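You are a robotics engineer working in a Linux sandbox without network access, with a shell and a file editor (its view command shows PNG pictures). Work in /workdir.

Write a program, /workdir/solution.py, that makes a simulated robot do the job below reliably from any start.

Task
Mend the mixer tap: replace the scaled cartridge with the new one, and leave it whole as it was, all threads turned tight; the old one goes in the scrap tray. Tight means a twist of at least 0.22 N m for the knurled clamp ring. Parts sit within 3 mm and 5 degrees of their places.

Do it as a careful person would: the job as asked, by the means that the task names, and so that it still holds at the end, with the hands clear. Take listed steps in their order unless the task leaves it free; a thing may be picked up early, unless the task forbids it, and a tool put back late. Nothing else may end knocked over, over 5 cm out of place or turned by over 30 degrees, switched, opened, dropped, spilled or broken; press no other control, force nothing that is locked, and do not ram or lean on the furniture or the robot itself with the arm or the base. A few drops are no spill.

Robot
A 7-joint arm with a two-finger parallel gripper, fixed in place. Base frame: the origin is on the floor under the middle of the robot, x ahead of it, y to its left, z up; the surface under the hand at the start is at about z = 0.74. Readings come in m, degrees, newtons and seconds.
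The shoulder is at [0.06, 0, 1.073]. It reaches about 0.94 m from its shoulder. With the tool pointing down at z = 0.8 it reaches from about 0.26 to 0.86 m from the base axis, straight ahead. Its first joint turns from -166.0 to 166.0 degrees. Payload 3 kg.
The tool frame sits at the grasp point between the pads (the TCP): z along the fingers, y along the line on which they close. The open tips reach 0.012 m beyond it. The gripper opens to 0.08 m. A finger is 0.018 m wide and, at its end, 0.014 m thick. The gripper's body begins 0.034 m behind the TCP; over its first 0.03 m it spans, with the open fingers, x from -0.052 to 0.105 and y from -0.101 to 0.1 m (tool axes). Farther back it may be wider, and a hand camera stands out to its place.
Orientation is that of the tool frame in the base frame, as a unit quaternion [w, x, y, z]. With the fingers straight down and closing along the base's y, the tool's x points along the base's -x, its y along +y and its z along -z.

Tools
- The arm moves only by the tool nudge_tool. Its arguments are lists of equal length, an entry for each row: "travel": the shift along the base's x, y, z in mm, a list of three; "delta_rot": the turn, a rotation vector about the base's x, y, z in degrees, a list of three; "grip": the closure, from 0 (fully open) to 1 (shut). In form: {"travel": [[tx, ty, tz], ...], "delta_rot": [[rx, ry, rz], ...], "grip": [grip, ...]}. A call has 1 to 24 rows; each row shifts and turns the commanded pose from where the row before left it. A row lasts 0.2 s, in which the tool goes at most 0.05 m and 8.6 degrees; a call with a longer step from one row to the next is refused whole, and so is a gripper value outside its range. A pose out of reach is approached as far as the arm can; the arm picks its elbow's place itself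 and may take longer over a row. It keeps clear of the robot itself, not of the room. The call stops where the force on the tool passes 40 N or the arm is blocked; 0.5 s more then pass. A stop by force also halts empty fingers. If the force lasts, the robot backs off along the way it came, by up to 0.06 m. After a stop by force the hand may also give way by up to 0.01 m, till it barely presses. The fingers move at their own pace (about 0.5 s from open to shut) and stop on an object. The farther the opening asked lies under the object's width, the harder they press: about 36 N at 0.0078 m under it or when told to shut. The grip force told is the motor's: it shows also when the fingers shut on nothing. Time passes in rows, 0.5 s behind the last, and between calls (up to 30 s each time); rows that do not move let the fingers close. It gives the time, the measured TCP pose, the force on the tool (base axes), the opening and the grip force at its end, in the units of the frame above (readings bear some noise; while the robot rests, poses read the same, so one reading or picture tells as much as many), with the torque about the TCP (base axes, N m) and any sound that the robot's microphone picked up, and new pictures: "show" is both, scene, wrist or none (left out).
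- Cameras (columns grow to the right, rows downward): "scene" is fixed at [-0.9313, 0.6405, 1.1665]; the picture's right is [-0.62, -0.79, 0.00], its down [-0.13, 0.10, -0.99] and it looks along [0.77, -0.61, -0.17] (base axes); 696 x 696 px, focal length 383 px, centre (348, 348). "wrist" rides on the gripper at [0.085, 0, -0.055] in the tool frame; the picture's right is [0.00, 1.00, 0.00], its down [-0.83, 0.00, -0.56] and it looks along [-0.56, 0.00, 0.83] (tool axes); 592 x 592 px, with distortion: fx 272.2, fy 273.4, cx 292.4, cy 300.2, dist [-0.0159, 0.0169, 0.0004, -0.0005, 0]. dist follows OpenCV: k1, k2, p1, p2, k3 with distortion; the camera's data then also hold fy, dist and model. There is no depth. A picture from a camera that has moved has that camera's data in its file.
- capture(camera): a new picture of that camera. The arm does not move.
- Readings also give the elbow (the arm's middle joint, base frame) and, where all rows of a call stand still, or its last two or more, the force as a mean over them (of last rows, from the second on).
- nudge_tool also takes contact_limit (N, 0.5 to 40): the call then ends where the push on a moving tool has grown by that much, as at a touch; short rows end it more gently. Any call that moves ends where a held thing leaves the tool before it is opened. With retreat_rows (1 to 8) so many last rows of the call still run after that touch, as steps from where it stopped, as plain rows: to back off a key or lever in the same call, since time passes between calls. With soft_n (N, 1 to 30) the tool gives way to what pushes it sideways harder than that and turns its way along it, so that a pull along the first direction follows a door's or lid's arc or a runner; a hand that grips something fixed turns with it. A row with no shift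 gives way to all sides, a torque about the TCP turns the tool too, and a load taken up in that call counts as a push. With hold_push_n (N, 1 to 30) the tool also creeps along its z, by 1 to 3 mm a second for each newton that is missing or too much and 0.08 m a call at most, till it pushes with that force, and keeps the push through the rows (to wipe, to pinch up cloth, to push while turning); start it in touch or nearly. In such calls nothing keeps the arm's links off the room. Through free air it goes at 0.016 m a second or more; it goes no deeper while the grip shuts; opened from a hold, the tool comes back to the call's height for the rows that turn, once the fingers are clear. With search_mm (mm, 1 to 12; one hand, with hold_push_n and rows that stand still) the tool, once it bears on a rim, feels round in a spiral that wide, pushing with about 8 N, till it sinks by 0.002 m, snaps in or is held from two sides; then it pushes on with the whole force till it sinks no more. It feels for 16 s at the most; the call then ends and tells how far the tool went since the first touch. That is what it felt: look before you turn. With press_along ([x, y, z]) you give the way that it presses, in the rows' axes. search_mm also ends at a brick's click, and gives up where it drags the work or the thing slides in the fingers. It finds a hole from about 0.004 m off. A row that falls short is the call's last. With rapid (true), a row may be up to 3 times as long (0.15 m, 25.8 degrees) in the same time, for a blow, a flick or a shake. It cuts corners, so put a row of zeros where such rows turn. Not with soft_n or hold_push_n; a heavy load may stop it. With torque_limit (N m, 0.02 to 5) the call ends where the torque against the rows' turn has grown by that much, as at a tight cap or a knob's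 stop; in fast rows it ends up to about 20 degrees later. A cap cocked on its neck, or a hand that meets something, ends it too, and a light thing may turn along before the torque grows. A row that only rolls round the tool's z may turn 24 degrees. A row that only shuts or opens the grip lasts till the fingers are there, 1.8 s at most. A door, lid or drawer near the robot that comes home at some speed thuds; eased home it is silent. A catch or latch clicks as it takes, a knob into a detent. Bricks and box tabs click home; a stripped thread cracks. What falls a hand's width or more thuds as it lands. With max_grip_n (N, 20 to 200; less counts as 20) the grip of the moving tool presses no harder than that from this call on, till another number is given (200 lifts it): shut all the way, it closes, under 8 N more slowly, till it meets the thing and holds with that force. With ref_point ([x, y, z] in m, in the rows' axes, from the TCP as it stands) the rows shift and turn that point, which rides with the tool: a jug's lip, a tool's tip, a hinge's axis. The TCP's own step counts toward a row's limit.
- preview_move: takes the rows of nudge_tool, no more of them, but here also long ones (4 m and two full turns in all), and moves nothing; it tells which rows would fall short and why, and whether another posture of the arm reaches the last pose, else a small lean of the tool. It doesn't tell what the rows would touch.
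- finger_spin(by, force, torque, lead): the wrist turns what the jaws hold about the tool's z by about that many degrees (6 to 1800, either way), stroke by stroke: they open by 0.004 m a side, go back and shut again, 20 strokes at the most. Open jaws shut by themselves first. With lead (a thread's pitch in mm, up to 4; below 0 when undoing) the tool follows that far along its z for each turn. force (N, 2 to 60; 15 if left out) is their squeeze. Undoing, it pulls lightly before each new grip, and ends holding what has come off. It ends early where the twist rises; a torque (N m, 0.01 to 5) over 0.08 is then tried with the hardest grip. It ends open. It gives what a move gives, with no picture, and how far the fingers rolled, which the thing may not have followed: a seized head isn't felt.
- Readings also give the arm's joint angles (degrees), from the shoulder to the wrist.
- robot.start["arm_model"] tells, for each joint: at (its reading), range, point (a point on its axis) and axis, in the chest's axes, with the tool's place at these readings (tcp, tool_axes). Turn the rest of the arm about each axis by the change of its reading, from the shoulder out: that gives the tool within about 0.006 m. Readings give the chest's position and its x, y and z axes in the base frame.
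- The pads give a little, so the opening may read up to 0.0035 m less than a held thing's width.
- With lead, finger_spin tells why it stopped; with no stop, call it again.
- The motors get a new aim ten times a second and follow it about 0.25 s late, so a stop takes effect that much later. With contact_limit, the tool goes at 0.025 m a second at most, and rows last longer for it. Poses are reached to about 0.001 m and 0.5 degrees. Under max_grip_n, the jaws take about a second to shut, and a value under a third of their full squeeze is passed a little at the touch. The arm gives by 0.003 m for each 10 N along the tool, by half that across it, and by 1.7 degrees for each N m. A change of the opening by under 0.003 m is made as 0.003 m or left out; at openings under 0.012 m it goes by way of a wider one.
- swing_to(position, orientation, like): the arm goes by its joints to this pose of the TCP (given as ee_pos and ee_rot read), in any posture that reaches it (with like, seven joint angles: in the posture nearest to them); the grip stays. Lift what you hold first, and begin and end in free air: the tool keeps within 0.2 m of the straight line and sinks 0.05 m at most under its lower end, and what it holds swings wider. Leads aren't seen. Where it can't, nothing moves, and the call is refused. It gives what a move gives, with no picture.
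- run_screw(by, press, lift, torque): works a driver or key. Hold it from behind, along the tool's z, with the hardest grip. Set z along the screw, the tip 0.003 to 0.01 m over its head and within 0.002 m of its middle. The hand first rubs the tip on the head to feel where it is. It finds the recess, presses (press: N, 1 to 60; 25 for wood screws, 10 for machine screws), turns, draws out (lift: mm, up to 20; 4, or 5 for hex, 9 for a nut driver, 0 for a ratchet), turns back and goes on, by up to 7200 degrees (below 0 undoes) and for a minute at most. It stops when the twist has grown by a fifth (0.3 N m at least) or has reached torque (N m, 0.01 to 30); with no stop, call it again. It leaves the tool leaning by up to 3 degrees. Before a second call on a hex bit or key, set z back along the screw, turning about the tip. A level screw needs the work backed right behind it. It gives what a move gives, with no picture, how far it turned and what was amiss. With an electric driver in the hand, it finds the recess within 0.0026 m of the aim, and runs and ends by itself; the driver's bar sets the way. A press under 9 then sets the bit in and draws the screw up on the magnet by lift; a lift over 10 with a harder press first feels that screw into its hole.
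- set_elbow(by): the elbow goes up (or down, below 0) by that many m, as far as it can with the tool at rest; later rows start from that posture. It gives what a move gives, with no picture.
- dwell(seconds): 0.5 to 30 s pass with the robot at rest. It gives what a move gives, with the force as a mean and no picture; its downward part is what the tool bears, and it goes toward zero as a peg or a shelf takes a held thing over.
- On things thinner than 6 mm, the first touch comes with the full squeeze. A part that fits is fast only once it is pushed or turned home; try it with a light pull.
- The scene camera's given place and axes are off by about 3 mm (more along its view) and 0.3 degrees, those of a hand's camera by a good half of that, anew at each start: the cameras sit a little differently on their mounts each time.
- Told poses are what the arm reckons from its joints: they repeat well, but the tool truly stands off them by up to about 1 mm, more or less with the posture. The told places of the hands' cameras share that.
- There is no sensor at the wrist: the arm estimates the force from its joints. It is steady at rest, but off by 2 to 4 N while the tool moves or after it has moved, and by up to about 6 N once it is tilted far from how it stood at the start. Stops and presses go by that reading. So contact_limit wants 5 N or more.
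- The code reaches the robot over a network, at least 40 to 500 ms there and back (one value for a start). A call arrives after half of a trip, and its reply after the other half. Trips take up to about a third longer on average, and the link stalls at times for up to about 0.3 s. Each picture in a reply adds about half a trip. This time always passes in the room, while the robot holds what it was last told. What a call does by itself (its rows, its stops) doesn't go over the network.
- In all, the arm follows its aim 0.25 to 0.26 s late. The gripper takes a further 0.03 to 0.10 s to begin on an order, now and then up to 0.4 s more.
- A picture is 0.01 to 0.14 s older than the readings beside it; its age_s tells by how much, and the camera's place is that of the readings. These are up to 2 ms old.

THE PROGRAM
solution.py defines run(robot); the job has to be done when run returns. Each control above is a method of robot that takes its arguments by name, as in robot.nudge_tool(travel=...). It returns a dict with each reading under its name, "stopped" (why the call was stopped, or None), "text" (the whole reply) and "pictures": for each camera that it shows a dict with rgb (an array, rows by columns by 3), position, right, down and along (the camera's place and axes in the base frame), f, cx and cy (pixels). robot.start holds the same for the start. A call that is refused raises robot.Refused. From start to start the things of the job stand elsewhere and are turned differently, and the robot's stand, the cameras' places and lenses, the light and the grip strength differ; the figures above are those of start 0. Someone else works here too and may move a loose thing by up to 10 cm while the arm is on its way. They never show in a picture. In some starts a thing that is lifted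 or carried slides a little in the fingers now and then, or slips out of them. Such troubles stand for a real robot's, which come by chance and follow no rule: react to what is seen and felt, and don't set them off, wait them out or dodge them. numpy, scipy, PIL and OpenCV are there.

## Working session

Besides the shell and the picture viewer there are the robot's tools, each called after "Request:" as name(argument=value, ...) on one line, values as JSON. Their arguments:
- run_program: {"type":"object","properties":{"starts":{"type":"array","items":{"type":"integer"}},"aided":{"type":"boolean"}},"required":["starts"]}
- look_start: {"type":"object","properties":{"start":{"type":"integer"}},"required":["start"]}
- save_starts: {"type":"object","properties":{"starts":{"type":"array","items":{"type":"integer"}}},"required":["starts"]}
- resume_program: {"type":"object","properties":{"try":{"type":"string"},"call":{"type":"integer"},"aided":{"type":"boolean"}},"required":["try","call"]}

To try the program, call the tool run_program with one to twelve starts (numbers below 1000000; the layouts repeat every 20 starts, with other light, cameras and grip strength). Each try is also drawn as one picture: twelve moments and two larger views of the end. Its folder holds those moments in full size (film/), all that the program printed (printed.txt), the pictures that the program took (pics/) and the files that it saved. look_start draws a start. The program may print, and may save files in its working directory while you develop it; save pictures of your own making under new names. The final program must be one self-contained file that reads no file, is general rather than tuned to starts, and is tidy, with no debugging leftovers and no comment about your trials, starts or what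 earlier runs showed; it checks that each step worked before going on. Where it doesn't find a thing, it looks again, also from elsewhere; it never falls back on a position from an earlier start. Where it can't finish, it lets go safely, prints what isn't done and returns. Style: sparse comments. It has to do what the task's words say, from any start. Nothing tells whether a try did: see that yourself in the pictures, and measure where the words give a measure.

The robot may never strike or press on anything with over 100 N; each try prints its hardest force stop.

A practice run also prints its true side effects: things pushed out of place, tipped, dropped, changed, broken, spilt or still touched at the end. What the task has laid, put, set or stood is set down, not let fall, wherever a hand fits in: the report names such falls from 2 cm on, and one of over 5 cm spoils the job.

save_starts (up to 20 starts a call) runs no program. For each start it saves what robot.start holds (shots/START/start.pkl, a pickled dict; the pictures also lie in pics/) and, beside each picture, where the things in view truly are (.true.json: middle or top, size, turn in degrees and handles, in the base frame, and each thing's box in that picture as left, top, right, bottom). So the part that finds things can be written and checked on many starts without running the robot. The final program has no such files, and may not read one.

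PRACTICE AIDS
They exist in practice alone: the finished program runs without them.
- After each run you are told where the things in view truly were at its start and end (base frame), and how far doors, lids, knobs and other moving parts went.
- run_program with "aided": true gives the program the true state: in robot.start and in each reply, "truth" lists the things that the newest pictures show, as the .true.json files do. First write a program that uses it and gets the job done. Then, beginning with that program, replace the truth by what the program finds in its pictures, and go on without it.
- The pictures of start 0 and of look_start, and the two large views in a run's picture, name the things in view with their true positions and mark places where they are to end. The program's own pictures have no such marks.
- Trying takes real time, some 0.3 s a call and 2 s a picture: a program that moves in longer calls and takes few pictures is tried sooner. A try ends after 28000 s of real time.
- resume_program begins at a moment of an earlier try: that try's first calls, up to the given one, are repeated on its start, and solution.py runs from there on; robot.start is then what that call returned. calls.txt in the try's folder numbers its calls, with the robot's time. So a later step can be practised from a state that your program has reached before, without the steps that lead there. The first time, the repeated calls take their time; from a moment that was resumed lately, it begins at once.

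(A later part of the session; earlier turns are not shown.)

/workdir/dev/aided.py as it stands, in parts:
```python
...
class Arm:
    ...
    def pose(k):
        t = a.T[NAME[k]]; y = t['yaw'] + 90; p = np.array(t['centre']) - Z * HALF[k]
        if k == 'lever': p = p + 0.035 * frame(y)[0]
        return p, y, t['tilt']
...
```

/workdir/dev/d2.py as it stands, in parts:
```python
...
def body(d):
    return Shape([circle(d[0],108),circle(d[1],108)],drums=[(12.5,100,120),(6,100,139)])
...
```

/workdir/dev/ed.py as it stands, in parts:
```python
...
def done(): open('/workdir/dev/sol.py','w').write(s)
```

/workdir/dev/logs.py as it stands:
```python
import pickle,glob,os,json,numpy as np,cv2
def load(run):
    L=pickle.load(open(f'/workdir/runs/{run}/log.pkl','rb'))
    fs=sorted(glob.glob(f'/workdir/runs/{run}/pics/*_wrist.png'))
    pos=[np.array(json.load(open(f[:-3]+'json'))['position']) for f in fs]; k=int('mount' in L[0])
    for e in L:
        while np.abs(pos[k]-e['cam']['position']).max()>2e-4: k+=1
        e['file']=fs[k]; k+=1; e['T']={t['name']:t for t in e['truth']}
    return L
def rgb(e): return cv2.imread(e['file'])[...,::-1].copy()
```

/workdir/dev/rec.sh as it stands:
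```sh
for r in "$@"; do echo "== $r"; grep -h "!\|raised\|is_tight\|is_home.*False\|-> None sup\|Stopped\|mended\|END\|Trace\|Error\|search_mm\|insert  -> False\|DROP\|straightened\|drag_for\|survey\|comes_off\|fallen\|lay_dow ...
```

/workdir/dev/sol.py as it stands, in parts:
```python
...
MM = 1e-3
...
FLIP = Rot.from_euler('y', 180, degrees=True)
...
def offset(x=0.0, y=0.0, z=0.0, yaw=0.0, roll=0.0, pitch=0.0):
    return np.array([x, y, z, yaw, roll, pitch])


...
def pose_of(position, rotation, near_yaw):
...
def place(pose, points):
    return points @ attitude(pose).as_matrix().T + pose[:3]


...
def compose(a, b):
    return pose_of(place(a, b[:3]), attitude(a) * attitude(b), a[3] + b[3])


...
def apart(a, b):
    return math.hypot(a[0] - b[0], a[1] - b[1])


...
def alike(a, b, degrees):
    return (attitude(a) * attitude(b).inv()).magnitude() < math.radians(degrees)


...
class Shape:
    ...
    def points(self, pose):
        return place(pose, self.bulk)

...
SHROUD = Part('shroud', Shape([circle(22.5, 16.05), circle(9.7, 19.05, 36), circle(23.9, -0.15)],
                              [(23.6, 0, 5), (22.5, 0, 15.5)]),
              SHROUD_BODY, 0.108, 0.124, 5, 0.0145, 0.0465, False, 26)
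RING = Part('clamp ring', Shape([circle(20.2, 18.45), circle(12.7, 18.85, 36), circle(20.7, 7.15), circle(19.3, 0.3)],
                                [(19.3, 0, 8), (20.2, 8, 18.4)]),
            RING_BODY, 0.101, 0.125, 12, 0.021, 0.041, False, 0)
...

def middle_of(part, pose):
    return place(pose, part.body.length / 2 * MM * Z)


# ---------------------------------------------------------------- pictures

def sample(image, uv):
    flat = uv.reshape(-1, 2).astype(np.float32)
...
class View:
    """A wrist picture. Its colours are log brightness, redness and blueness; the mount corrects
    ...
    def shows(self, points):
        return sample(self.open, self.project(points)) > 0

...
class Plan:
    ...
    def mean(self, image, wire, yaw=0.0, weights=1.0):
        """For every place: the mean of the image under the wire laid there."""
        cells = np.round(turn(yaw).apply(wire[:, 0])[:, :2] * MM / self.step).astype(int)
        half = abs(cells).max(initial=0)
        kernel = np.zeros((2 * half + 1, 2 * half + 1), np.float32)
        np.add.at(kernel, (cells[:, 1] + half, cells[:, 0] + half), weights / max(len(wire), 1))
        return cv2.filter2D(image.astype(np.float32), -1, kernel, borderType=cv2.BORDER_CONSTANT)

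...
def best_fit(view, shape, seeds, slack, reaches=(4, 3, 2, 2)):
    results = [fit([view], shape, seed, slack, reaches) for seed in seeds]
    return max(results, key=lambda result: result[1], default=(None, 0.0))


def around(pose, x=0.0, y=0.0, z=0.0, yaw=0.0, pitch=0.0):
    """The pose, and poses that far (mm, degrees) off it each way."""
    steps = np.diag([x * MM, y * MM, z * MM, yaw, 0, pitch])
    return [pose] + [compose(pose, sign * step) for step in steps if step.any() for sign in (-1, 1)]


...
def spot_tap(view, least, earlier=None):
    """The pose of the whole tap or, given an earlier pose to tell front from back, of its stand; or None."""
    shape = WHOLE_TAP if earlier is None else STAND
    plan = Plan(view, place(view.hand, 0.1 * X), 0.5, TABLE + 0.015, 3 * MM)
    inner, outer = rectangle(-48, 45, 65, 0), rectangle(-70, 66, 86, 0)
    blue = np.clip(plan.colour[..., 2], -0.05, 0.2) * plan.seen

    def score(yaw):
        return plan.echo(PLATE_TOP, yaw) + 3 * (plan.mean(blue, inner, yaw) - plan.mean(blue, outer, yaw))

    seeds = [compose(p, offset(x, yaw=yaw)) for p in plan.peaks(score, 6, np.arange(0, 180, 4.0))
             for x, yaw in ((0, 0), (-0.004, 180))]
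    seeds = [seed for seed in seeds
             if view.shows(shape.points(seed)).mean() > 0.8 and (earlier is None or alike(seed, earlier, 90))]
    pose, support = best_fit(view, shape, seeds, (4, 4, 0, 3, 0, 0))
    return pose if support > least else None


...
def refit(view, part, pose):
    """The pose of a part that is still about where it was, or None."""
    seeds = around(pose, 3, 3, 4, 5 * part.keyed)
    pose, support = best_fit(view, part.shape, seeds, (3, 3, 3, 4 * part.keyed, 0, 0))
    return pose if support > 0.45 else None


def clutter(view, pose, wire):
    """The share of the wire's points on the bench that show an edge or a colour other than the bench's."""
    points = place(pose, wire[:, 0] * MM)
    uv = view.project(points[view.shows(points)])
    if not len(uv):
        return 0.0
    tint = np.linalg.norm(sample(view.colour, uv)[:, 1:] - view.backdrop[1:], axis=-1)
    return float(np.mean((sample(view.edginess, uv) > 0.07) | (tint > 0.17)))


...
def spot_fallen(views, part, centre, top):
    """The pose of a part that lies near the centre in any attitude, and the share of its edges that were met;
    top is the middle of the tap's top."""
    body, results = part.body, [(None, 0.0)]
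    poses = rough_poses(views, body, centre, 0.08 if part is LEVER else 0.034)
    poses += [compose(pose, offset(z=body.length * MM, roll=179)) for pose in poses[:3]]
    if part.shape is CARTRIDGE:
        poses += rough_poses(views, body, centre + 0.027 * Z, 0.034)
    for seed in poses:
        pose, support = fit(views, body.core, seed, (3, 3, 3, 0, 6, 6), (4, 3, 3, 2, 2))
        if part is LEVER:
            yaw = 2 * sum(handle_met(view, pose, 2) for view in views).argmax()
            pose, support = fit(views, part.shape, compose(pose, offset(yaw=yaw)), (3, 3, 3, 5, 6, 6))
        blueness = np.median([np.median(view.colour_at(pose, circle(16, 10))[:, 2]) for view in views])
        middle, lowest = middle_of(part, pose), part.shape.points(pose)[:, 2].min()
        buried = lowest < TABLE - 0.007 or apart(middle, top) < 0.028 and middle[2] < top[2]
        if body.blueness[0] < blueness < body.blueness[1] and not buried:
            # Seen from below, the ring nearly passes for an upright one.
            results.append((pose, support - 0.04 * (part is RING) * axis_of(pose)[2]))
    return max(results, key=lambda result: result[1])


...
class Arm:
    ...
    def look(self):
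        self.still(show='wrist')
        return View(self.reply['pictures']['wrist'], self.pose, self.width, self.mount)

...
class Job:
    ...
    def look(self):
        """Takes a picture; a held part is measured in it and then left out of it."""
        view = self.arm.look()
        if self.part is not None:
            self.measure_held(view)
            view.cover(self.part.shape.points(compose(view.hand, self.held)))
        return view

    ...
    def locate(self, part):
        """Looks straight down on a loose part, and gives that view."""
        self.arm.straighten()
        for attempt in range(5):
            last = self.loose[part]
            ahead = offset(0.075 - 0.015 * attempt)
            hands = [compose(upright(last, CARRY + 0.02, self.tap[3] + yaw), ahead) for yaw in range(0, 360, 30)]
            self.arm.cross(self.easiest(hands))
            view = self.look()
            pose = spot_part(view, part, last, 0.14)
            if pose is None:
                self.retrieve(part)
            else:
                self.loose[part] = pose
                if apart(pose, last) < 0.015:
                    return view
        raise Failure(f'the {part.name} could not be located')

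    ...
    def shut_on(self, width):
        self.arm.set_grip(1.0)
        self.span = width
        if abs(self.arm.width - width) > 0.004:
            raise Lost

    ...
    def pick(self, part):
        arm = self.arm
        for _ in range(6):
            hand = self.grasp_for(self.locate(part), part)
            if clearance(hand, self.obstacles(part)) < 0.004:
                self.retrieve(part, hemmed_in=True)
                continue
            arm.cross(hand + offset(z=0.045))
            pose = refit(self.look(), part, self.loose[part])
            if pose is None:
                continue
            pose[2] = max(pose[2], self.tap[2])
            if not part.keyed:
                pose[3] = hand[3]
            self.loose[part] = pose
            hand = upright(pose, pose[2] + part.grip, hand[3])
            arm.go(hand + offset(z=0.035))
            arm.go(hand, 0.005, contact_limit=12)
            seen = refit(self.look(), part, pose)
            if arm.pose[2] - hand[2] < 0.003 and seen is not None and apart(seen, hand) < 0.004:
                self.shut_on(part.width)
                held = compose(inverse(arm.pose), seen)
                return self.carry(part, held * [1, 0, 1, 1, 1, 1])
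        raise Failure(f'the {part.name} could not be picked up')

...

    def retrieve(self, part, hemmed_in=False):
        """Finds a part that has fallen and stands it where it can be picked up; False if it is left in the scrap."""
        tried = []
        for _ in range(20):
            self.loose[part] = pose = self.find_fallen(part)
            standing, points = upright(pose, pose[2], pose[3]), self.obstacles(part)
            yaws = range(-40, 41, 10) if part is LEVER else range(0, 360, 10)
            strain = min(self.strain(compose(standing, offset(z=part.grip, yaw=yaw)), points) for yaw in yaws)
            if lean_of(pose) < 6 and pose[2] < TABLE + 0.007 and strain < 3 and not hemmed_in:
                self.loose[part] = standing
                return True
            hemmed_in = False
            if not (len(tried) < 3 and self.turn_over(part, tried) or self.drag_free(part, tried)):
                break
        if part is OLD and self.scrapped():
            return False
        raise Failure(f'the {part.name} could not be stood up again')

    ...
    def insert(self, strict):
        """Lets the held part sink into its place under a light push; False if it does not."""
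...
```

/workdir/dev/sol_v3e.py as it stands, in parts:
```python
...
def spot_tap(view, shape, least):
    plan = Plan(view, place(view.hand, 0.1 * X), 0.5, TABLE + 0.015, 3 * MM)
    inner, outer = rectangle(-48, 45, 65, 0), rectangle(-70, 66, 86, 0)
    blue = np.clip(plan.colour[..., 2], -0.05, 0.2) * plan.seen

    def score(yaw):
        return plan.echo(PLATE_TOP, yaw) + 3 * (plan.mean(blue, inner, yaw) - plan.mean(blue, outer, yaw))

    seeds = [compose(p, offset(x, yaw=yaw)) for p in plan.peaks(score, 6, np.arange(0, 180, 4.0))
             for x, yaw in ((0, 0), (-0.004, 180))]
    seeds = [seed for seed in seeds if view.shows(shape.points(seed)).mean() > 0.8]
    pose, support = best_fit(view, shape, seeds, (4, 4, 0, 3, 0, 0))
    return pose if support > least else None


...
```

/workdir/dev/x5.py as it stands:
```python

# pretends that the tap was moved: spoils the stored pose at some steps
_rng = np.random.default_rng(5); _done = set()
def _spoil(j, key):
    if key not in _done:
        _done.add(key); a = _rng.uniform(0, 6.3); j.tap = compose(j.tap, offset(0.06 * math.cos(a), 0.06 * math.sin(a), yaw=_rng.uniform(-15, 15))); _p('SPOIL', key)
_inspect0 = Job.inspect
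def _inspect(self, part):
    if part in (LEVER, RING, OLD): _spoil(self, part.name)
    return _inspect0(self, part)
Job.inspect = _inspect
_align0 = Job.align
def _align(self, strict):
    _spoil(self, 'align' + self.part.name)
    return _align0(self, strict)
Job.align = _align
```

```bash
cd /workdir && sed -n 105,128p runs/036_start29/printed.txt | cut -c1-200; sed -n 198,245p runs/036_start29/printed.txt | cut -c1-200; cat dev/mont.py
```

```text
 288.6   measure_held view -> None [-1.1 -0.1 -53.4 y-0.8 0.0 2.0]sup 0.74 #52 w 0.0239
 291.3   measure_held view -> None [-1.0 -0.3 -53.8 y-0.9 -0.1 1.9]sup 0.74 #53 w 0.0239
 291.3   align True -> True miss [0.1 0.2 -0.1 y-0.2 -0.3 -0.2]
 296.9   press 7 24 soft_n=5 -> None F [-0.4, 2.9, 6.0] [1.3 -0.1 70.2 y-0.2 -0.4 -0.3]
 296.9  insert  -> True 
 300.7  press 12 16 soft_n=5 -> None F [-0.8, 1.8, 12.2] [2.1 -0.3 70.0 y-0.2 -0.4 -0.4]
 303.3  press 2 10 soft_n=3 -> None F [0.0, 2.2, 1.3] [1.1 -0.1 69.9 y-0.2 -0.3 -0.2]
 307.1  on_tap new cartridge -> [-0.2 -0.0 0.2 y-1.5 -0.0 -0.1] sup 0.63 #54 tap [757.3 212.4 740.4 y44.9 0.0 0.0]
 307.1  is_home new cartridge -> True 
 307.1 install clamp ring
 307.1  pick clamp ring
 310.4   spot_part clamp ring [644.3 27.2 740.5 y0.0 0.0 0.0] 0.1400 -> [643.4 26.8 746.4 y0.0 0.0 0.0] sup 0.24 #55
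 310.4   grasp_for view clamp ring -> [643.4 26.8 767.4 y40.0 0.0 0.0] 
 314.4   refit clamp ring [643.4 26.8 746.4 y0.0 0.0 0.0] -> [644.2 27.4 740.1 y0.0 0.0 0.0] sup 0.77 #56
 318.1   refit clamp ring [644.2 27.4 740.4 y40.0 0.0 0.0] -> [644.2 27.1 740.5 y40.0 0.0 0.0] sup 0.77 #57
 319.9   shut_on 0.0410 -> None w 0.0414 gf 27.4
 321.7   measure_held view -> None [0.3 -0.3 -22.7 y-0.3 0.1 -0.4]sup 0.76 #58 w 0.0414
 321.7  insert  strict=True
 321.7   SPOIL alignclamp ring
 321.7   follow 57 64 72 79 86 94 101 116 116 124 131 139 164 181 181 181 168 far 276 turn 20
 326.9   measure_held view -> None [0.3 -0.3 -22.7 y-0.3 0.1 -0.4]sup 0.36 #59 w 0.0401
 326.9   follow 187 201 214 228 242 256 269 283 297 310 310 far 254 turn -15
 331.9   measure_held view -> None [0.3 -0.3 -22.7 y-0.3 0.1 -0.4]sup 0.38 #60 w 0.0401
 331.9   spot_tap  least=0.6 earlier=[ 0.7849867   0.26563068  0.74041183 59.90639052  0.          0.        ] -> [756.5 211.0 740.0 y44.9 0.0 0.0] sup 0.80 #60
 469.3   spot_part clamp ring [649.9 32.4 740.6 y50.0 0.0 0.0] 0.1400 -> [650.7 32.4 743.7 y0.0 0.0 0.0] sup 0.27 #88
 469.3   grasp_for view clamp ring -> [650.7 32.4 764.7 y50.0 0.0 0.0] 
 473.2   refit clamp ring [650.7 32.4 743.7 y0.0 0.0 0.0] -> [650.0 32.7 739.9 y0.0 0.0 0.0] sup 0.65 #89
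 477.1   refit clamp ring [650.0 32.7 740.4 y50.0 0.0 0.0] -> [650.3 32.6 740.3 y50.0 0.0 0.0] sup 0.53 #90
 478.2   shut_on 0.0410 -> None w 0.0409 gf 27.9
 479.9   measure_held view -> None [1.0 -0.2 -21.5 y0.1 0.2 -9.6]sup 0.61 #91 w 0.0409
 479.9  insert  strict=False
 479.9   follow 56 64 73 92 117 117 117 117 131 156 181 181 180 180 167 far 213 turn -5
 485.2   measure_held view -> None [0.3 -0.4 -21.3 y0.1 -0.1 -8.9]sup 0.66 #92 w 0.0409
 487.9   measure_held view -> None [-0.3 -0.3 -21.0 y0.1 -0.1 -8.4]sup 0.63 #93 w 0.0409
 490.6   measure_held view -> None [-0.7 -0.5 -20.5 y0.1 -0.3 -8.2]sup 0.65 #94 w 0.0409
 493.3   measure_held view -> None [-0.3 -0.6 -20.8 y0.1 -0.5 -8.5]sup 0.65 #95 w 0.0409
 495.9   measure_held view -> None [-0.5 -0.7 -20.8 y0.1 -0.5 -8.2]sup 0.66 #96 w 0.0409
 498.6   measure_held view -> None [-0.1 -0.7 -20.3 y0.1 -0.6 -8.4]sup 0.66 #97 w 0.0409
 498.6   align False -> True miss [0.4 0.5 -0.3 y-0.3 0.2 -0.3]
 502.2   press 7 14 soft_n=5 -> None F [-5.1, -1.9, 5.4] [-0.2 -0.5 111.2 y-0.3 0.2 -0.3]
 512.4   ! stopped in row 4: it sank and bears again, or is held from two sides;  None  [758.5 214.3 866.8 y43.8 -5.5 5.0] [-0.1, -2.0, -0.4]
 512.4   press 10 4 search_mm=3 -> None F [-0.1, -2.0, -0.4] [-0.8 -0.3 106.3 y-1.1 -1.1 -1.0]
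 512.4  insert  -> True 
 512.4  screw_down 
 516.5   on_tap clamp ring -> None sup 0.43 #98 tap [756.8 212.5 740.4 y44.8 0.0 0.0]
 516.5  screw_down raised Lost() w 0.0601
 525.7  on_tap clamp ring -> [0.1 -0.1 4.8 y0.0 0.1 0.0] sup 0.64 #99 tap [757.3 212.3 740.4 y45.0 0.0 0.0]
 529.9  shut_on 0.0410 -> None w 0.0401 gf 28.4
 529.9  screw_down 
 533.8   on_tap clamp ring -> None sup 0.40 #100 tap [757.1 212.1 740.4 y44.9 0.0 0.0]
 533.8  screw_down raised Lost() w 0.0601
 543.2  on_tap clamp ring -> [0.1 -0.2 4.6 y0.0 0.1 0.1] sup 0.63 #101 tap [757.3 212.6 740.4 y45.0 0.0 0.0]
 547.4  shut_on 0.0410 -> None w 0.0401 gf 27.4
 547.4  screw_down 
 551.3   on_tap clamp ring -> None sup 0.45 #102 tap [757.0 212.5 740.4 y44.8 0.0 0.0]
 551.3  screw_down raised Lost() w 0.0601
 560.5  on_tap clamp ring -> [0.1 -0.1 4.6 y0.0 0.1 0.0] sup 0.64 #103 tap [757.3 212.4 740.4 y45.0 0.0 0.0]
 564.3  shut_on 0.0410 -> None w 0.0401 gf 28.2
 564.3  screw_down 
 568.2   on_tap clamp ring -> None sup 0.44 #104 tap [756.8 212.2 740.4 y44.8 0.0 0.0]
 568.2  screw_down raised Lost() w 0.0601
 577.4  on_tap clamp ring -> [0.3 -0.2 4.4 y0.0 0.1 0.1] sup 0.66 #105 tap [757.2 212.8 740.4 y44.9 0.0 0.0]
 581.6  shut_on 0.0410 -> None w 0.0401 gf 28.0
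 581.6  screw_down 
 585.5   on_tap clamp ring -> None sup 0.44 #106 tap [757.8 213.3 740.4 y44.7 0.0 0.0]
 585.5  screw_down raised Lost() w 0.0602
 595.0  on_tap clamp ring -> [0.3 -0.1 4.7 y0.0 0.1 0.1] sup 0.66 #107 tap [757.4 212.6 740.4 y44.9 0.0 0.0]
 595.0 install raised Failure('the clamp ring could not be fitted') w 0.08
Stopped: the clamp ring could not be fitted. Not done: fit the clamp ring; fit the shroud; fit the lever.
 595.0 withdraw 
END t=598 pics=107
                                                                                                                                                                                                        
import sys
from PIL import Image, ImageDraw
# mont.py out cols scale crop(l,t,r,b|-) files...
out, cols, sc, crop = sys.argv[1], int(sys.argv[2]), float(sys.argv[3]), sys.argv[4]
ims=[]
for f in sys.argv[5:]:
    im=Image.open(f).convert('RGB')
    if crop!='-': im=im.crop(tuple(map(int,crop.split(','))))
    im=im.resize((int(im.width*sc),int(im.height*sc)),Image.BICUBIC)
    ImageDraw.Draw(im).text((2,2),'/'.join(f.split('/')[-3::2]),fill=(255,255,0))
    ims.append(im)
w,h=ims[0].size
W=Image.new('RGB',(w*cols,h*((len(ims)+cols-1)//cols)))
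for i,im in enumerate(ims): W.paste(im,(w*(i%cols),h*(i//cols)))
W.save(out)
```

```bash
cd /workdir && cat > dev/j1.py <<'E'
import sys; sys.path.insert(0,'dev')
from logs import *
run=sys.argv[1]; L=load(run); ims=[]
for n in map(int,sys.argv[2:]):
    im=cv2.imread(L[n-1]['file'])[200:520,130:450]; im=cv2.resize(im,None,fx=1.5,fy=1.5,interpolation=cv2.INTER_CUBIC)
    cv2.putText(im,'#%d %s'%(n,L[n-1]['tag'][:30]),(4,16),0,0.5,(0,255,255),1); ims.append(im)
while len(ims)%3: ims.append(ims[0]*0)
cv2.imwrite('pics/j1.png',np.vstack([np.hstack(ims[i:i+3]) for i in range(0,len(ims),3)]))
E
python3 dev/j1.py 036_start29 57 58 59 61 66 67 68 73 74
```

```text
(no output)
```

View /workdir/pics/j1.png

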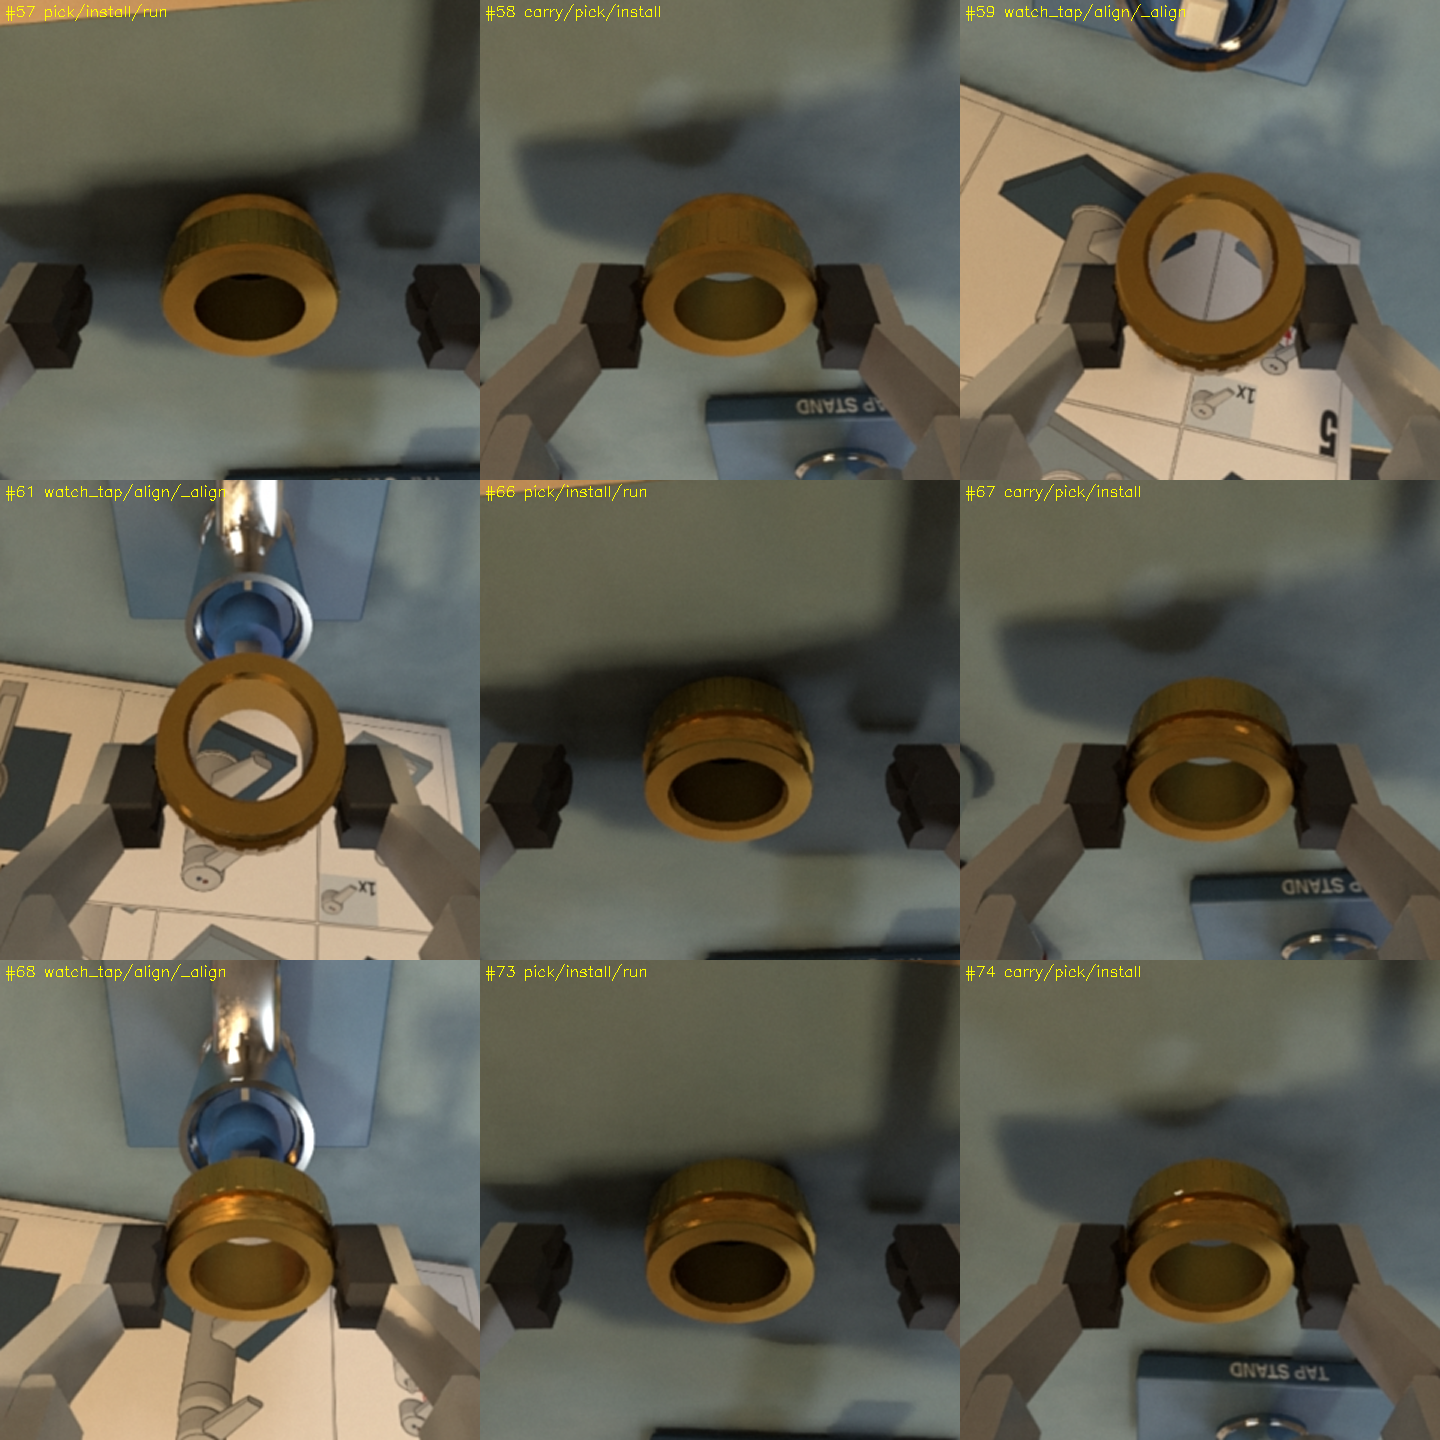

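```bash
cd /workdir && cat dev/i4.py | head -30; cat > dev/j2.py <<'E'
import sys,glob,os; sys.path.insert(0,'dev')
from logs import *
import sol as S
from sol import *
from multiprocessing import Pool
def view_of(e):
    o=e['o']; w,x,y,z=o['ee_rot']; p=np.array(o['ee_pos'])
    hand=pose_of(p,Rot.from_quat([x,y,z,w])*FLIP,0)
    return View({**e['cam'],'rgb':rgb(e)},hand,o['grip_width'],e['mount'])
def job(run):
    try: L=load(run)
    except Exception as x: return []
    out=[]
    for n,e in enumerate(L):
        if e['tag'].startswith('pick/') and 'loose' in e:
            v=view_of(e)
            for part in (RING,SHROUD):
                q=e['loose'].get(part.name)
                if q is None or apart(q,v.hand)>0.008: continue
                up=best_fit(v,part.body.core,around(q,2,2,2),(2,2,1,0,1,1))[1]
                f=compose(q,offset(z=part.body.length*MM,roll=179.5))
                dn=best_fit(v,part.body.core,around(f,2,2,2),(2,2,1,0,1,1))[1]
                out.append((run,n+1,part.name,round((v.hand[2]-q[2])*1000),round(up,2),round(dn,2),round(up-dn,2)))
    return out
if __name__=='__main__':
    runs=[os.path.basename(r) for pat in sys.argv[1:] for r in sorted(glob.glob('runs/'+pat))]
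    R=sum(Pool(os.cpu_count()).map(job,runs),[])
    for name in ('clamp ring','shroud'):
        for lo,hi in ((0,35),(35,99)):
            r=sorted([x for x in R if x[2]==name and lo<=x[3]<hi],key=lambda x:x[-1]); print(name,lo,hi,len(r))
            for x in r[:12]: print('  ',x)
E
nproc; time python3 dev/j2.py '029_*' '032_*' '034_*' '036_*'
```

```text
from f0 import *
import sol,glob,os
bf=sol.best_fit; last=[0,0]
def bf2(*a,**k):
    r=bf(*a,**k); last[:]=r; return r
sol.best_fit=bf2
for r in sorted(glob.glob('/workdir/runs/034_*'))[::2]:
    r=os.path.basename(r); L=load(r)
    for k,e in enumerate(L):
        if 'look_from' in e['tag'] and k>11:
            v=mk(e,e['mount']); sol.spot_tap(v,STAND,0.55); p=last[0]
            print(r,k,e['tag'],'sup %.2f'%last[1],p is not None and np.round(compose(inverse(e['tap']),p)[:4]*[1e3,1e3,1e3,1]))
2
clamp ring 0 35 50
   ('036_start29', 87, 'clamp ring', 20, 0.51, 0.78, -0.26)
   ('036_start29', 90, 'clamp ring', 20, 0.52, 0.77, -0.26)
   ('036_start29', 73, 'clamp ring', 21, 0.52, 0.77, -0.25)
   ('036_start29', 80, 'clamp ring', 20, 0.53, 0.77, -0.24)
   ('036_start29', 66, 'clamp ring', 21, 0.56, 0.77, -0.22)
   ('034_start56', 47, 'clamp ring', 21, 0.77, 0.6, 0.16)
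   ('029_start22', 83, 'clamp ring', 21, 0.78, 0.58, 0.19)
   ('029_start30', 91, 'clamp ring', 22, 0.67, 0.47, 0.2)
   ('032_start43', 50, 'clamp ring', 21, 0.75, 0.54, 0.2)
   ('034_start58', 70, 'clamp ring', 21, 0.81, 0.59, 0.21)
   ('029_start31', 75, 'clamp ring', 21, 0.78, 0.56, 0.22)
   ('032_start42', 50, 'clamp ring', 21, 0.73, 0.51, 0.22)
clamp ring 35 99 53
   ('036_start29', 86, 'clamp ring', 65, 0.69, 0.84, -0.15)
   ('036_start29', 89, 'clamp ring', 66, 0.69, 0.84, -0.15)
   ('029_start30', 90, 'clamp ring', 65, 0.41, 0.54, -0.13)
   ('036_start29', 72, 'clamp ring', 66, 0.69, 0.82, -0.13)
   ('036_start29', 79, 'clamp ring', 66, 0.7, 0.82, -0.12)
   ('036_start29', 65, 'clamp ring', 66, 0.71, 0.79, -0.09)
   ('029_start31', 71, 'clamp ring', 65, 0.09, 0.08, 0.01)
   ('032_start37', 46, 'clamp ring', 66, 0.03, 0.03, 0.01)
   ('034_start57', 48, 'clamp ring', 66, 0.07, 0.06, 0.01)
   ('032_start39', 50, 'clamp ring', 66, 0.73, 0.57, 0.16)
   ('029_start27', 114, 'clamp ring', 66, 0.76, 0.59, 0.17)
   ('029_start26', 76, 'clamp ring', 66, 0.79, 0.6, 0.18)
shroud 0 35 46
   ('034_start50', 66, 'shroud', 15, 0.11, 0.08, 0.02)
   ('029_start22', 121, 'shroud', 15, 0.67, 0.38, 0.29)
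   ('029_start32', 148, 'shroud', 15, 0.61, 0.32, 0.29)
   ('032_start38', 79, 'shroud', 15, 0.73, 0.44, 0.29)
   ('032_start47', 63, 'shroud', 14, 0.72, 0.43, 0.29)
   ('029_start26', 91, 'shroud', 15, 0.63, 0.33, 0.3)
   ('032_start41', 65, 'shroud', 15, 0.61, 0.31, 0.3)
   ('034_start48', 65, 'shroud', 15, 0.62, 0.32, 0.3)
   ('029_start27', 128, 'shroud', 15, 0.65, 0.33, 0.31)
   ('034_start50', 70, 'shroud', 14, 0.6, 0.3, 0.31)
   ('036_start25', 74, 'shroud', 14, 0.68, 0.37, 0.31)
   ('029_start29', 145, 'shroud', 14, 0.62, 0.3, 0.32)
shroud 35 99 48
   ('029_start22', 117, 'shroud', 60, 0.08, 0.09, -0.01)
   ('029_start29', 141, 'shroud', 59, 0.04, 0.05, -0.01)
   ('034_start57', 65, 'shroud', 59, 0.68, 0.45, 0.23)
   ('032_start38', 63, 'shroud', 59, 0.64, 0.39, 0.24)
   ('032_start42', 62, 'shroud', 60, 0.61, 0.37, 0.25)
   ('029_start20', 115, 'shroud', 61, 0.62, 0.36, 0.26)
   ('029_start27', 127, 'shroud', 59, 0.63, 0.37, 0.26)
   ('029_start27', 184, 'shroud', 59, 0.64, 0.38, 0.26)
   ('029_start35', 91, 'shroud', 59, 0.63, 0.37, 0.26)
   ('034_start50', 65, 'shroud', 60, 0.6, 0.34, 0.26)
   ('034_start53', 83, 'shroud', 59, 0.68, 0.42, 0.26)
   ('029_start24', 101, 'shroud', 60, 0.64, 0.37, 0.27)
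real	0m26.004s
user	0m44.102s
sys	0m0.904s
```

```bash
cd /workdir && cat > /tmp/e.py <<'E'
import sys; sys.path.insert(0,'dev'); from ed import *
rep('''    """The pose of the whole tap or, given an earlier pose to tell front from back, of its stand; or None."""
''','''    """The pose of the whole tap, or that of its stand not far from an earlier pose; or None."""
''')
rep('''    seeds = [seed for seed in seeds
             if view.shows(shape.points(seed)).mean() > 0.8 and (earlier is None or alike(seed, earlier, 90))]
''','''    seeds = [seed for seed in seeds if view.shows(shape.points(seed)).mean() > 0.8
             and (earlier is None or apart(seed, earlier) < 0.12 and alike(seed, earlier, 60))]
''')
rep('''def middle_of(part, pose):
    return place(pose, part.body.length / 2 * MM * Z)
''','''def middle_of(part, pose):
    return place(pose, part.body.length / 2 * MM * Z)


def flipped(part, pose):
    return compose(pose, offset(z=part.body.length * MM, roll=179))
''')
rep('''    poses += [compose(pose, offset(z=body.length * MM, roll=179)) for pose in poses[:3]]
''','''    poses += [flipped(part, pose) for pose in poses[:3]]
''')
rep('''def clutter(view, pose, wire):
''','''def upside_down(view, part, pose):
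    """Whether a part that passes for an upright one fits a close view better the other way up."""
    up, down = (best_fit(view, part.body.core, around(seed, 2, 2, 2), (2, 2, 1, 0, 1, 1))[1]
                for seed in (pose, flipped(part, pose)))
    return down > up + 0.05


def clutter(view, pose, wire):
''')
rep('''                self.retrieve(part, hemmed_in=True)
''','''                self.retrieve(part, badly_placed=True)
''')
rep('''            seen = refit(self.look(), part, pose)
            if arm.pose[2] - hand[2] < 0.003 and seen is not None and apart(seen, hand) < 0.004:
                self.shut_on(part.width)
''','''            view = self.look()
            seen = refit(view, part, pose)
            if not part.keyed and upside_down(view, part, pose):
                self.retrieve(part, badly_placed=True)
            elif arm.pose[2] - hand[2] < 0.003 and seen is not None and apart(seen, hand) < 0.004:
                self.shut_on(part.width)
''')
rep('''    def retrieve(self, part, hemmed_in=False):''','''    def retrieve(self, part, badly_placed=False):''')
rep('''strain < 3 and not hemmed_in:''','''strain < 3 and not badly_placed:''')
rep('''            hemmed_in = False
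''','''            badly_placed = False
''')
done()
E
python3 /tmp/e.py && sed -i 's/    return down > up + 0.05/    return down > max(up + 0.05, 0.5)/' dev/sol.py && grep -n "survey clamp ring" runs/029_*/printed.txt runs/03[24]_*/printed.txt | cut -c1-200 | awk '{print}' | grep -i "tilt 1[0-9][0-9]\|lean 1[5-8][0-9]" | head -30
```

```text
runs/029_start20/printed.txt:71: 250.8   survey clamp ring at [-70 -75  15] -> [-62 -69  21] lean 139 sup 0.73 #43 TRUE [-62 -68  21] tilt 141
runs/029_start20/printed.txt:78: 294.2   survey clamp ring at [-62 -69  21] -> [-62 -69  21] lean 140 sup 0.73 #48 TRUE [-62 -68  21] tilt 141
runs/029_start21/printed.txt:82: 350.6   survey clamp ring at [-40 -55  15] -> [-47 -47  26] lean 179 sup 0.77 #51 TRUE [-47 -46  24] tilt 180
runs/029_start22/printed.txt:82: 349.3   survey clamp ring at [-135   20   15] -> [-132   21   10] lean 179 sup 0.84 #50 TRUE [-132   22    9] tilt 180
runs/029_start29/printed.txt:185: 689.8   survey clamp ring at [-210 -251    9] -> False sup 0.00 #106 TRUE [-39 -48  25] tilt 180
runs/029_start29/printed.txt:186: 721.3   survey clamp ring at [-35 -55  15] -> [-40 -48  25] lean 179 sup 0.74 #112 TRUE [-39 -48  25] tilt 180
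```

```bash
cd /workdir && cat dev/sol.py dev/hook.py dev/x5.py > solution.py && python3 -c "import ast;ast.parse(open('solution.py').read())" && awk 'length>120' dev/sol.py
```

```text
(no output)
```

Request:
run_program(starts=[25,29,33], aided=true)

```text
start 25: the program ran to its end; ended at 555 s after 353 calls; force stops 0; side effects: none; picture: runs/037_start25/film.png
truly, at the start (base frame, m): new cartridge middle [0.363, -0.316, 0.778], turned 166.0 degrees; mixer shroud middle [0.214, -0.617, 0.858], turned -135.0 degrees; mixer lever middle [0.189, -0.592, 0.883], turned -135.0 degrees; scrap tray top [0.004, -0.722, 0.744], turned -110.0 degrees
truly, at the end (base frame, m): mixer shroud middle [0.214, -0.617, 0.858], turned -135.0 degrees; mixer lever middle [0.189, -0.592, 0.883], turned -135.0 degrees; scaled cartridge middle [0.005, -0.695, 0.778], turned 175.0 degrees; scrap tray top [0.004, -0.722, 0.744], turned -110.0 degrees; mixer tap body middle [0.195, -0.598, 0.794], turned -135.0 degrees; mixer tap leaflet middle [0.364, -0.783, 0.873], turned -143.0 degrees; scrap tray middle [0.004, -0.722, 0.755], turned -110.0 degrees; spare parts tray middle [0.327, -0.344, 0.745], turned -159.0 degrees

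start 29: the program ran to its end; ended at 595 s after 368 calls; force stops 0; side effects: none; picture: runs/037_start29/film.png
truly, at the start (base frame, m): new cartridge middle [0.434, 0.371, 0.774], turned -65.0 degrees; mixer shroud middle [0.758, 0.214, 0.858], turned -45.0 degrees; mixer lever middle [0.733, 0.189, 0.883], turned -45.0 degrees; scrap tray top [0.937, 0.015, 0.744], turned -42.0 degrees; spare parts tray middle [0.548, 0.312, 0.745], turned -30.0 degrees
truly, at the end (base frame, m): mixer shroud middle [0.758, 0.211, 0.858], turned -45.0 degrees; mixer lever middle [0.732, 0.187, 0.883], turned -47.0 degrees; scaled cartridge middle [0.912, 0.013, 0.778], turned -89.0 degrees; scrap tray top [0.937, 0.015, 0.744], turned -42.0 degrees; mixer tap body middle [0.738, 0.193, 0.794], turned -47.0 degrees; mixer tap leaflet middle [0.954, 0.329, 0.873], turned -55.0 degrees; spare parts tray middle [0.548, 0.312, 0.745], turned -30.0 degrees; scrap tray middle [0.937, 0.015, 0.755], turned -42.0 degrees

start 33: the program ran to its end; ended at 559 s after 321 calls; force stops 0; side effects: none; picture: runs/037_start33/film.png
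truly, at the start (base frame, m): new cartridge middle [0.323, 0.461, 0.774], turned -16.0 degrees; mixer shroud middle [0.617, 0.284, 0.858], turned -45.0 degrees; mixer lever middle [0.592, 0.26, 0.883], turned -45.0 degrees; scrap tray top [0.749, 0.091, 0.744], turned -34.0 degrees; spare parts tray middle [0.368, 0.375, 0.745], turned -41.0 degrees
truly, at the end (base frame, m): mixer shroud middle [0.617, 0.284, 0.858], turned -49.0 degrees; mixer lever middle [0.592, 0.26, 0.883], turned -45.0 degrees; scaled cartridge middle [0.724, 0.087, 0.778], turned -83.0 degrees; scrap tray top [0.749, 0.091, 0.744], turned -34.0 degrees; mixer tap body middle [0.598, 0.266, 0.794], turned -45.0 degrees; mixer tap leaflet middle [0.793, 0.429, 0.873], turned -56.0 degrees; scrap tray middle [0.749, 0.091, 0.755], turned -34.0 degrees; spare parts tray middle [0.368, 0.375, 0.745], turned -41.0 degrees
```

```bash
cd /workdir && sh dev/rec.sh 037_start25 037_start29 037_start33; grep -h "spot_tap" -A3 runs/037_start25/printed.txt | tail -30 | cut -c1-200
```

```text
== 037_start25
 164.4   comes_off  -> False 
 178.4   comes_off  -> False 
 191.8   comes_off  -> True 
 399.1   ! stopped in row 4: the torque grew by the amount asked; the commanded p None  [213.1 -615.1 862.8 y102.2 0.1 0.1] [-0.7, 1.0, 0.5]
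 405.3   is_tight 0.0700 -> False [0.01, 0.12, 0.05, 0.06, 0.03, 0.15, 0.19, 0.15]
 437.3   ! stopped in row 23: the torque grew by the amount asked; the commanded  None  [212.7 -617.1 861.5 y3.8 0.0 -0.5] [-0.1, 0.3, -0.6]
 441.1   is_tight 0.0300 -> True [0.14, 0.19, 0.44, 0.71, 0.67]
The tap is mended.
END t=555 pics=96
== 037_start29
 166.0   comes_off  -> False 
 182.2   comes_off  -> False 
 195.6   comes_off  -> True 
 337.2  insert  -> False 
 459.2   ! stopped in row 18: the torque grew by the amount asked; the commanded  None  [758.8 211.2 861.9 y-0.5 -0.0 -0.0] [-0.1, 1.7, -0.9]
 465.4   is_tight 0.0800 -> True [0.55, 0.53, 0.28, 0.32, 0.22, 0.06, -0.11, 0.5]
The tap is mended.
END t=595 pics=103
== 037_start33
 170.4   comes_off  -> False 
 184.1   comes_off  -> False 
 198.5   comes_off  -> True 
 314.7   press 10 4 search_mm=3 -> None F [-3.4, -4.2, 8.0] [0.8 0.3 69.6 y0.0 0.4 1.3]
 445.8   ! stopped in row 14: the torque grew by the amount asked; the commanded  None  [616.9 284.4 861.1 y-0.7 -0.3 -0.5] [2.0, 0.7, 0.9]
 447.4   is_tight -0.2000 -> True [0.61, 0.69]
The tap is mended.
END t=559 pics=90
--
 117.7  spot_tap  least=0.6 earlier=[ 1.66274248e-01 -5.79102146e-01  7.40144250e-01  3.08704284e+02
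  0.00000000e+00  0.00000000e+00] -> [212.5 -616.7 740.0 y315.1 0.0 0.0] sup 0.83 #26
 123.2  on_tap clamp ring -> [0.0 -0.1 0.0 y0.0 0.1 0.0] sup 0.78 #27 tap [212.9 -616.8 740.1 y315.0 0.0 0.0]
 123.2  take_off clamp ring [0.0 -0.1 0.0 y0.0 0.1 0.0]
--
 220.8  spot_tap  least=0.6 earlier=[ 2.66678999e-01 -6.41994400e-01  7.40144250e-01  3.11651792e+02
  0.00000000e+00  0.00000000e+00] -> [212.1 -616.8 740.0 y315.1 0.0 0.0] sup 0.78 #37
 226.2  on_tap old cartridge -> [-0.2 -0.1 0.3 y0.1 0.0 -0.1] sup 0.61 #38 tap [212.7 -616.7 740.1 y315.0 0.0 0.0]
 226.2  take_off old cartridge [-0.2 -0.1 0.3 y0.1 0.0 -0.1]
--
 274.7   spot_tap  least=0.6 earlier=[ 1.99761834e-01 -5.58120011e-01  7.40144250e-01  3.01405364e+02
  0.00000000e+00  0.00000000e+00] -> [212.5 -616.5 740.0 y315.2 0.0 0.0] sup 0.81 #48
 274.7   follow 310 294 279 263 247 232 216 201 201 far 218 turn -0
 279.1   measure_held view -> None [-0.7 -0.8 -53.8 y5.3 -0.0 1.0]sup 0.71 #49 w 0.0238
--
 334.5   spot_tap  least=0.6 earlier=[ 2.65845845e-01 -6.44297563e-01  7.40144250e-01  3.29997923e+02
  0.00000000e+00  0.00000000e+00] -> [212.7 -617.0 740.0 y315.2 0.0 0.0] sup 0.84 #61
 334.5   follow 310 295 279 264 249 233 218 202 187 181 far 219 turn -1
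 339.9   measure_held view -> None [0.6 -0.7 -21.8 y360.4 0.4 -1.9]sup 0.79 #62 w 0.0416
--
 469.5   spot_tap  least=0.6 earlier=[ 1.53671844e-01 -6.27915814e-01  7.40144250e-01  3.07082833e+02
  0.00000000e+00  0.00000000e+00] -> [212.4 -616.9 740.0 y315.2 0.0 0.0] sup 0.80 #78
 469.5   follow 310 295 279 264 249 233 218 202 187 175 far 218 turn -0
 474.9   measure_held view -> None [0.7 -0.6 -15.0 y360.2 0.2 -0.5]sup 0.77 #79 w 0.0467
--
 525.2   spot_tap  least=0.6 earlier=[ 1.90122630e-01 -5.61288952e-01  7.40144250e-01  3.29245282e+02
  0.00000000e+00  0.00000000e+00] -> [212.8 -616.6 740.0 y315.0 0.0 0.0] sup 0.81 #91
 525.2   follow 310 296 281 267 252 238 223 209 194 194 far 219 turn 1
 530.0   measure_held view -> None [-2.0 -0.7 -15.7 y359.4 -0.1 0.3]sup 0.78 #92 w 0.0432
```

```bash
cd /workdir && grep -A60 "SPOIL alignclamp" runs/037_start29/printed.txt | cut -c1-190
```

```text
 320.9   SPOIL alignclamp ring
 320.9   follow 57 64 71 79 86 93 101 115 115 123 130 138 163 180 180 180 167 far 276 turn 20
 326.1   measure_held view -> None [4.2 0.5 -22.9 y-0.1 0.0 -7.2]sup 0.41 #58 w 0.0401
 326.1   follow 187 201 214 228 242 256 269 283 297 310 310 far 254 turn -15
 331.1   measure_held view -> None [6.1 0.6 -29.1 y-0.1 0.2 -7.5]sup 0.41 #59 w 0.0401
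 331.1   spot_tap  least=0.6 earlier=[ 0.78508856  0.26593041  0.74037746 59.82904854  0.          0.        ] -> [756.7 210.5 740.0 y45.0 0.0 0.0] sup 0.79 #59
 331.1   follow 310 295 279 264 248 233 218 202 187 182 far 219 turn -0
 337.2   measure_held view -> None [6.4 0.4 -29.8 y-0.1 0.5 -7.5]sup 0.45 #60 w 0.0401
 337.2   align True -> False miss [4.2 -0.4 25.9 y0.3 0.1 -7.2]
 337.2  insert  -> False 
 337.2  park [643.5 28.2 740.5 y40.0 0.0 0.0]
 337.2   follow 191 191 191 191 166 141 128 124 124 124 99 83 74 66 66 far 217 turn -5
 342.6   measure_held view -> None [6.8 0.6 -31.2 y-0.1 0.3 -7.3]sup 0.42 #61 w 0.0401
 347.4   press 4 8 -> None F [-2.2, 0.1, 3.7] [-210.2 -50.6 -5.6 y-4.7 0.0 0.3]
 350.3   set_down [641.7 26.6 770.9 y40.1 -5.3 5.4] 0.7405 -> [643.7 28.3 734.8 y40.1 -0.2 0.2] 
 351.1   spot_part clamp ring [643.7 28.3 734.8 y40.1 -0.2 0.2] 0.0600 -> [603.8 -6.4 740.5 y0.0 0.0 0.0] sup 0.25 #62
 351.1  pick clamp ring
 354.8   spot_part clamp ring [603.8 -6.4 740.5 y0.0 0.0 0.0] 0.1400 -> [603.1 -6.5 744.3 y0.0 0.0 0.0] sup 0.28 #63
 354.8   grasp_for view clamp ring -> [603.1 -6.5 765.3 y100.0 0.0 0.0] 
 359.8   refit clamp ring [603.1 -6.5 744.3 y0.0 0.0 0.0] -> [604.0 -6.4 740.3 y0.0 0.0 0.0] sup 0.85 #64
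 363.7   refit clamp ring [604.0 -6.4 740.4 y100.0 0.0 0.0] -> [603.7 -6.2 740.6 y100.0 0.0 0.0] sup 0.76 #65
 365.0   shut_on 0.0410 -> None w 0.0404 gf 27.8
 366.9   measure_held view -> None [0.3 0.3 -20.3 y-0.3 -0.3 0.8]sup 0.78 #66 w 0.0404
 366.9  insert  strict=True
 366.9   follow 56 63 70 78 85 92 100 114 114 122 129 136 161 179 179 179 166 far 267 turn -55
 372.2   measure_held view -> None [0.7 0.1 -20.5 y-0.3 -0.2 -0.7]sup 0.79 #67 w 0.0404
 374.8   measure_held view -> None [0.5 -0.2 -20.4 y-0.3 -0.2 -1.0]sup 0.77 #68 w 0.0404
 377.5   measure_held view -> None [0.3 -0.2 -20.8 y-0.3 -0.4 -1.0]sup 0.80 #69 w 0.0404
 380.2   measure_held view -> None [0.6 -0.3 -20.5 y-0.3 -0.5 -1.1]sup 0.79 #70 w 0.0404
 382.9   measure_held view -> None [0.5 -0.1 -20.5 y-0.3 -0.5 -1.0]sup 0.81 #71 w 0.0404
 382.9   align True -> True miss [0.1 -0.1 -0.1 y-0.3 0.0 0.3]
 386.5   press 7 14 soft_n=5 -> None F [-1.0, 3.1, 6.2] [0.7 -0.1 105.4 y-0.3 -0.1 0.2]
 386.5  insert  -> True 
 386.5  screw_down 
 391.3   on_tap clamp ring -> [0.4 -0.3 4.1 y0.0 0.2 0.5] sup 0.64 #72 tap [757.0 212.2 740.4 y44.8 0.0 0.0]
 393.7   shut_on 0.0410 -> None w 0.0410 gf 28.0
 398.3   twist -232 of -232 F [0.0, 3.5, 4.2] T 0.0
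 403.3   on_tap clamp ring -> [-0.3 -0.5 3.6 y0.0 0.1 0.2] sup 0.62 #73 tap [757.9 212.9 740.4 y44.8 0.0 0.0]
 405.9   shut_on 0.0410 -> None w 0.0415 gf 27.9
 411.0   twist -226 of -226 F [0.2, -0.1, -3.0] T 0.02
 416.8   on_tap clamp ring -> [-0.2 -0.5 2.5 y0.0 0.1 0.2] sup 0.65 #74 tap [758.0 213.0 740.4 y44.8 0.0 0.0]
 419.2   shut_on 0.0410 -> None w 0.0407 gf 27.5
 424.4   twist -227 of -227 F [2.8, 1.6, -5.1] T 0.1
 430.1   on_tap clamp ring -> [0.1 0.0 1.0 y0.0 -0.1 0.2] sup 0.61 #75 tap [757.0 212.4 740.4 y44.8 0.0 0.0]
 432.0   shut_on 0.0410 -> None w 0.0416 gf 27.8
 442.4   twist -226 of -226 F [4.9, 5.0, 0.3] T -0.02
 447.3   on_tap clamp ring -> [0.3 -0.1 0.2 y0.0 -0.0 0.4] sup 0.66 #76 tap [757.1 212.3 740.4 y44.7 0.0 0.0]
 449.8   shut_on 0.0410 -> None w 0.0407 gf 28.2
 459.2   ! stopped in row 18: the torque grew by the amount asked; the commanded  None  [758.8 211.2 861.9 y-0.5 -0.0 -0.0] [-0.1, 1.7, -0.9]
 459.2   twist -197 of -226 F [-0.1, 1.7, -0.9] T -0.11
 465.4   is_tight 0.0800 -> True [0.55, 0.53, 0.28, 0.32, 0.22, 0.06, -0.11, 0.5]
 465.4  screw_down  -> True 
 471.7  on_tap clamp ring -> [0.4 -0.1 0.2 y0.0 0.2 0.4] sup 0.71 #77 tap [756.8 210.3 740.4 y43.3 0.0 0.0]
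 471.7  is_home clamp ring -> True 
 471.7 install shroud
 471.7  pick shroud
 475.1   spot_part shroud [533.5 166.3 740.2 y0.0 0.0 0.0] 0.1400 -> [533.0 166.1 739.8 y0.0 0.0 0.0] sup 0.24 #78
 475.1   grasp_for view shroud -> [533.0 166.1 754.3 y40.0 0.0 0.0] 
 479.3   refit shroud [533.0 166.1 739.8 y0.0 0.0 0.0] -> [533.5 166.1 740.2 y0.0 0.0 0.0] sup 0.76 #79
 482.9   refit shroud [533.5 166.1 740.4 y40.0 0.0 0.0] -> [533.9 166.6 740.2 y40.0 0.0 0.0] sup 0.83 #80
 484.7   shut_on 0.0465 -> None w 0.0470 gf 27.9
```

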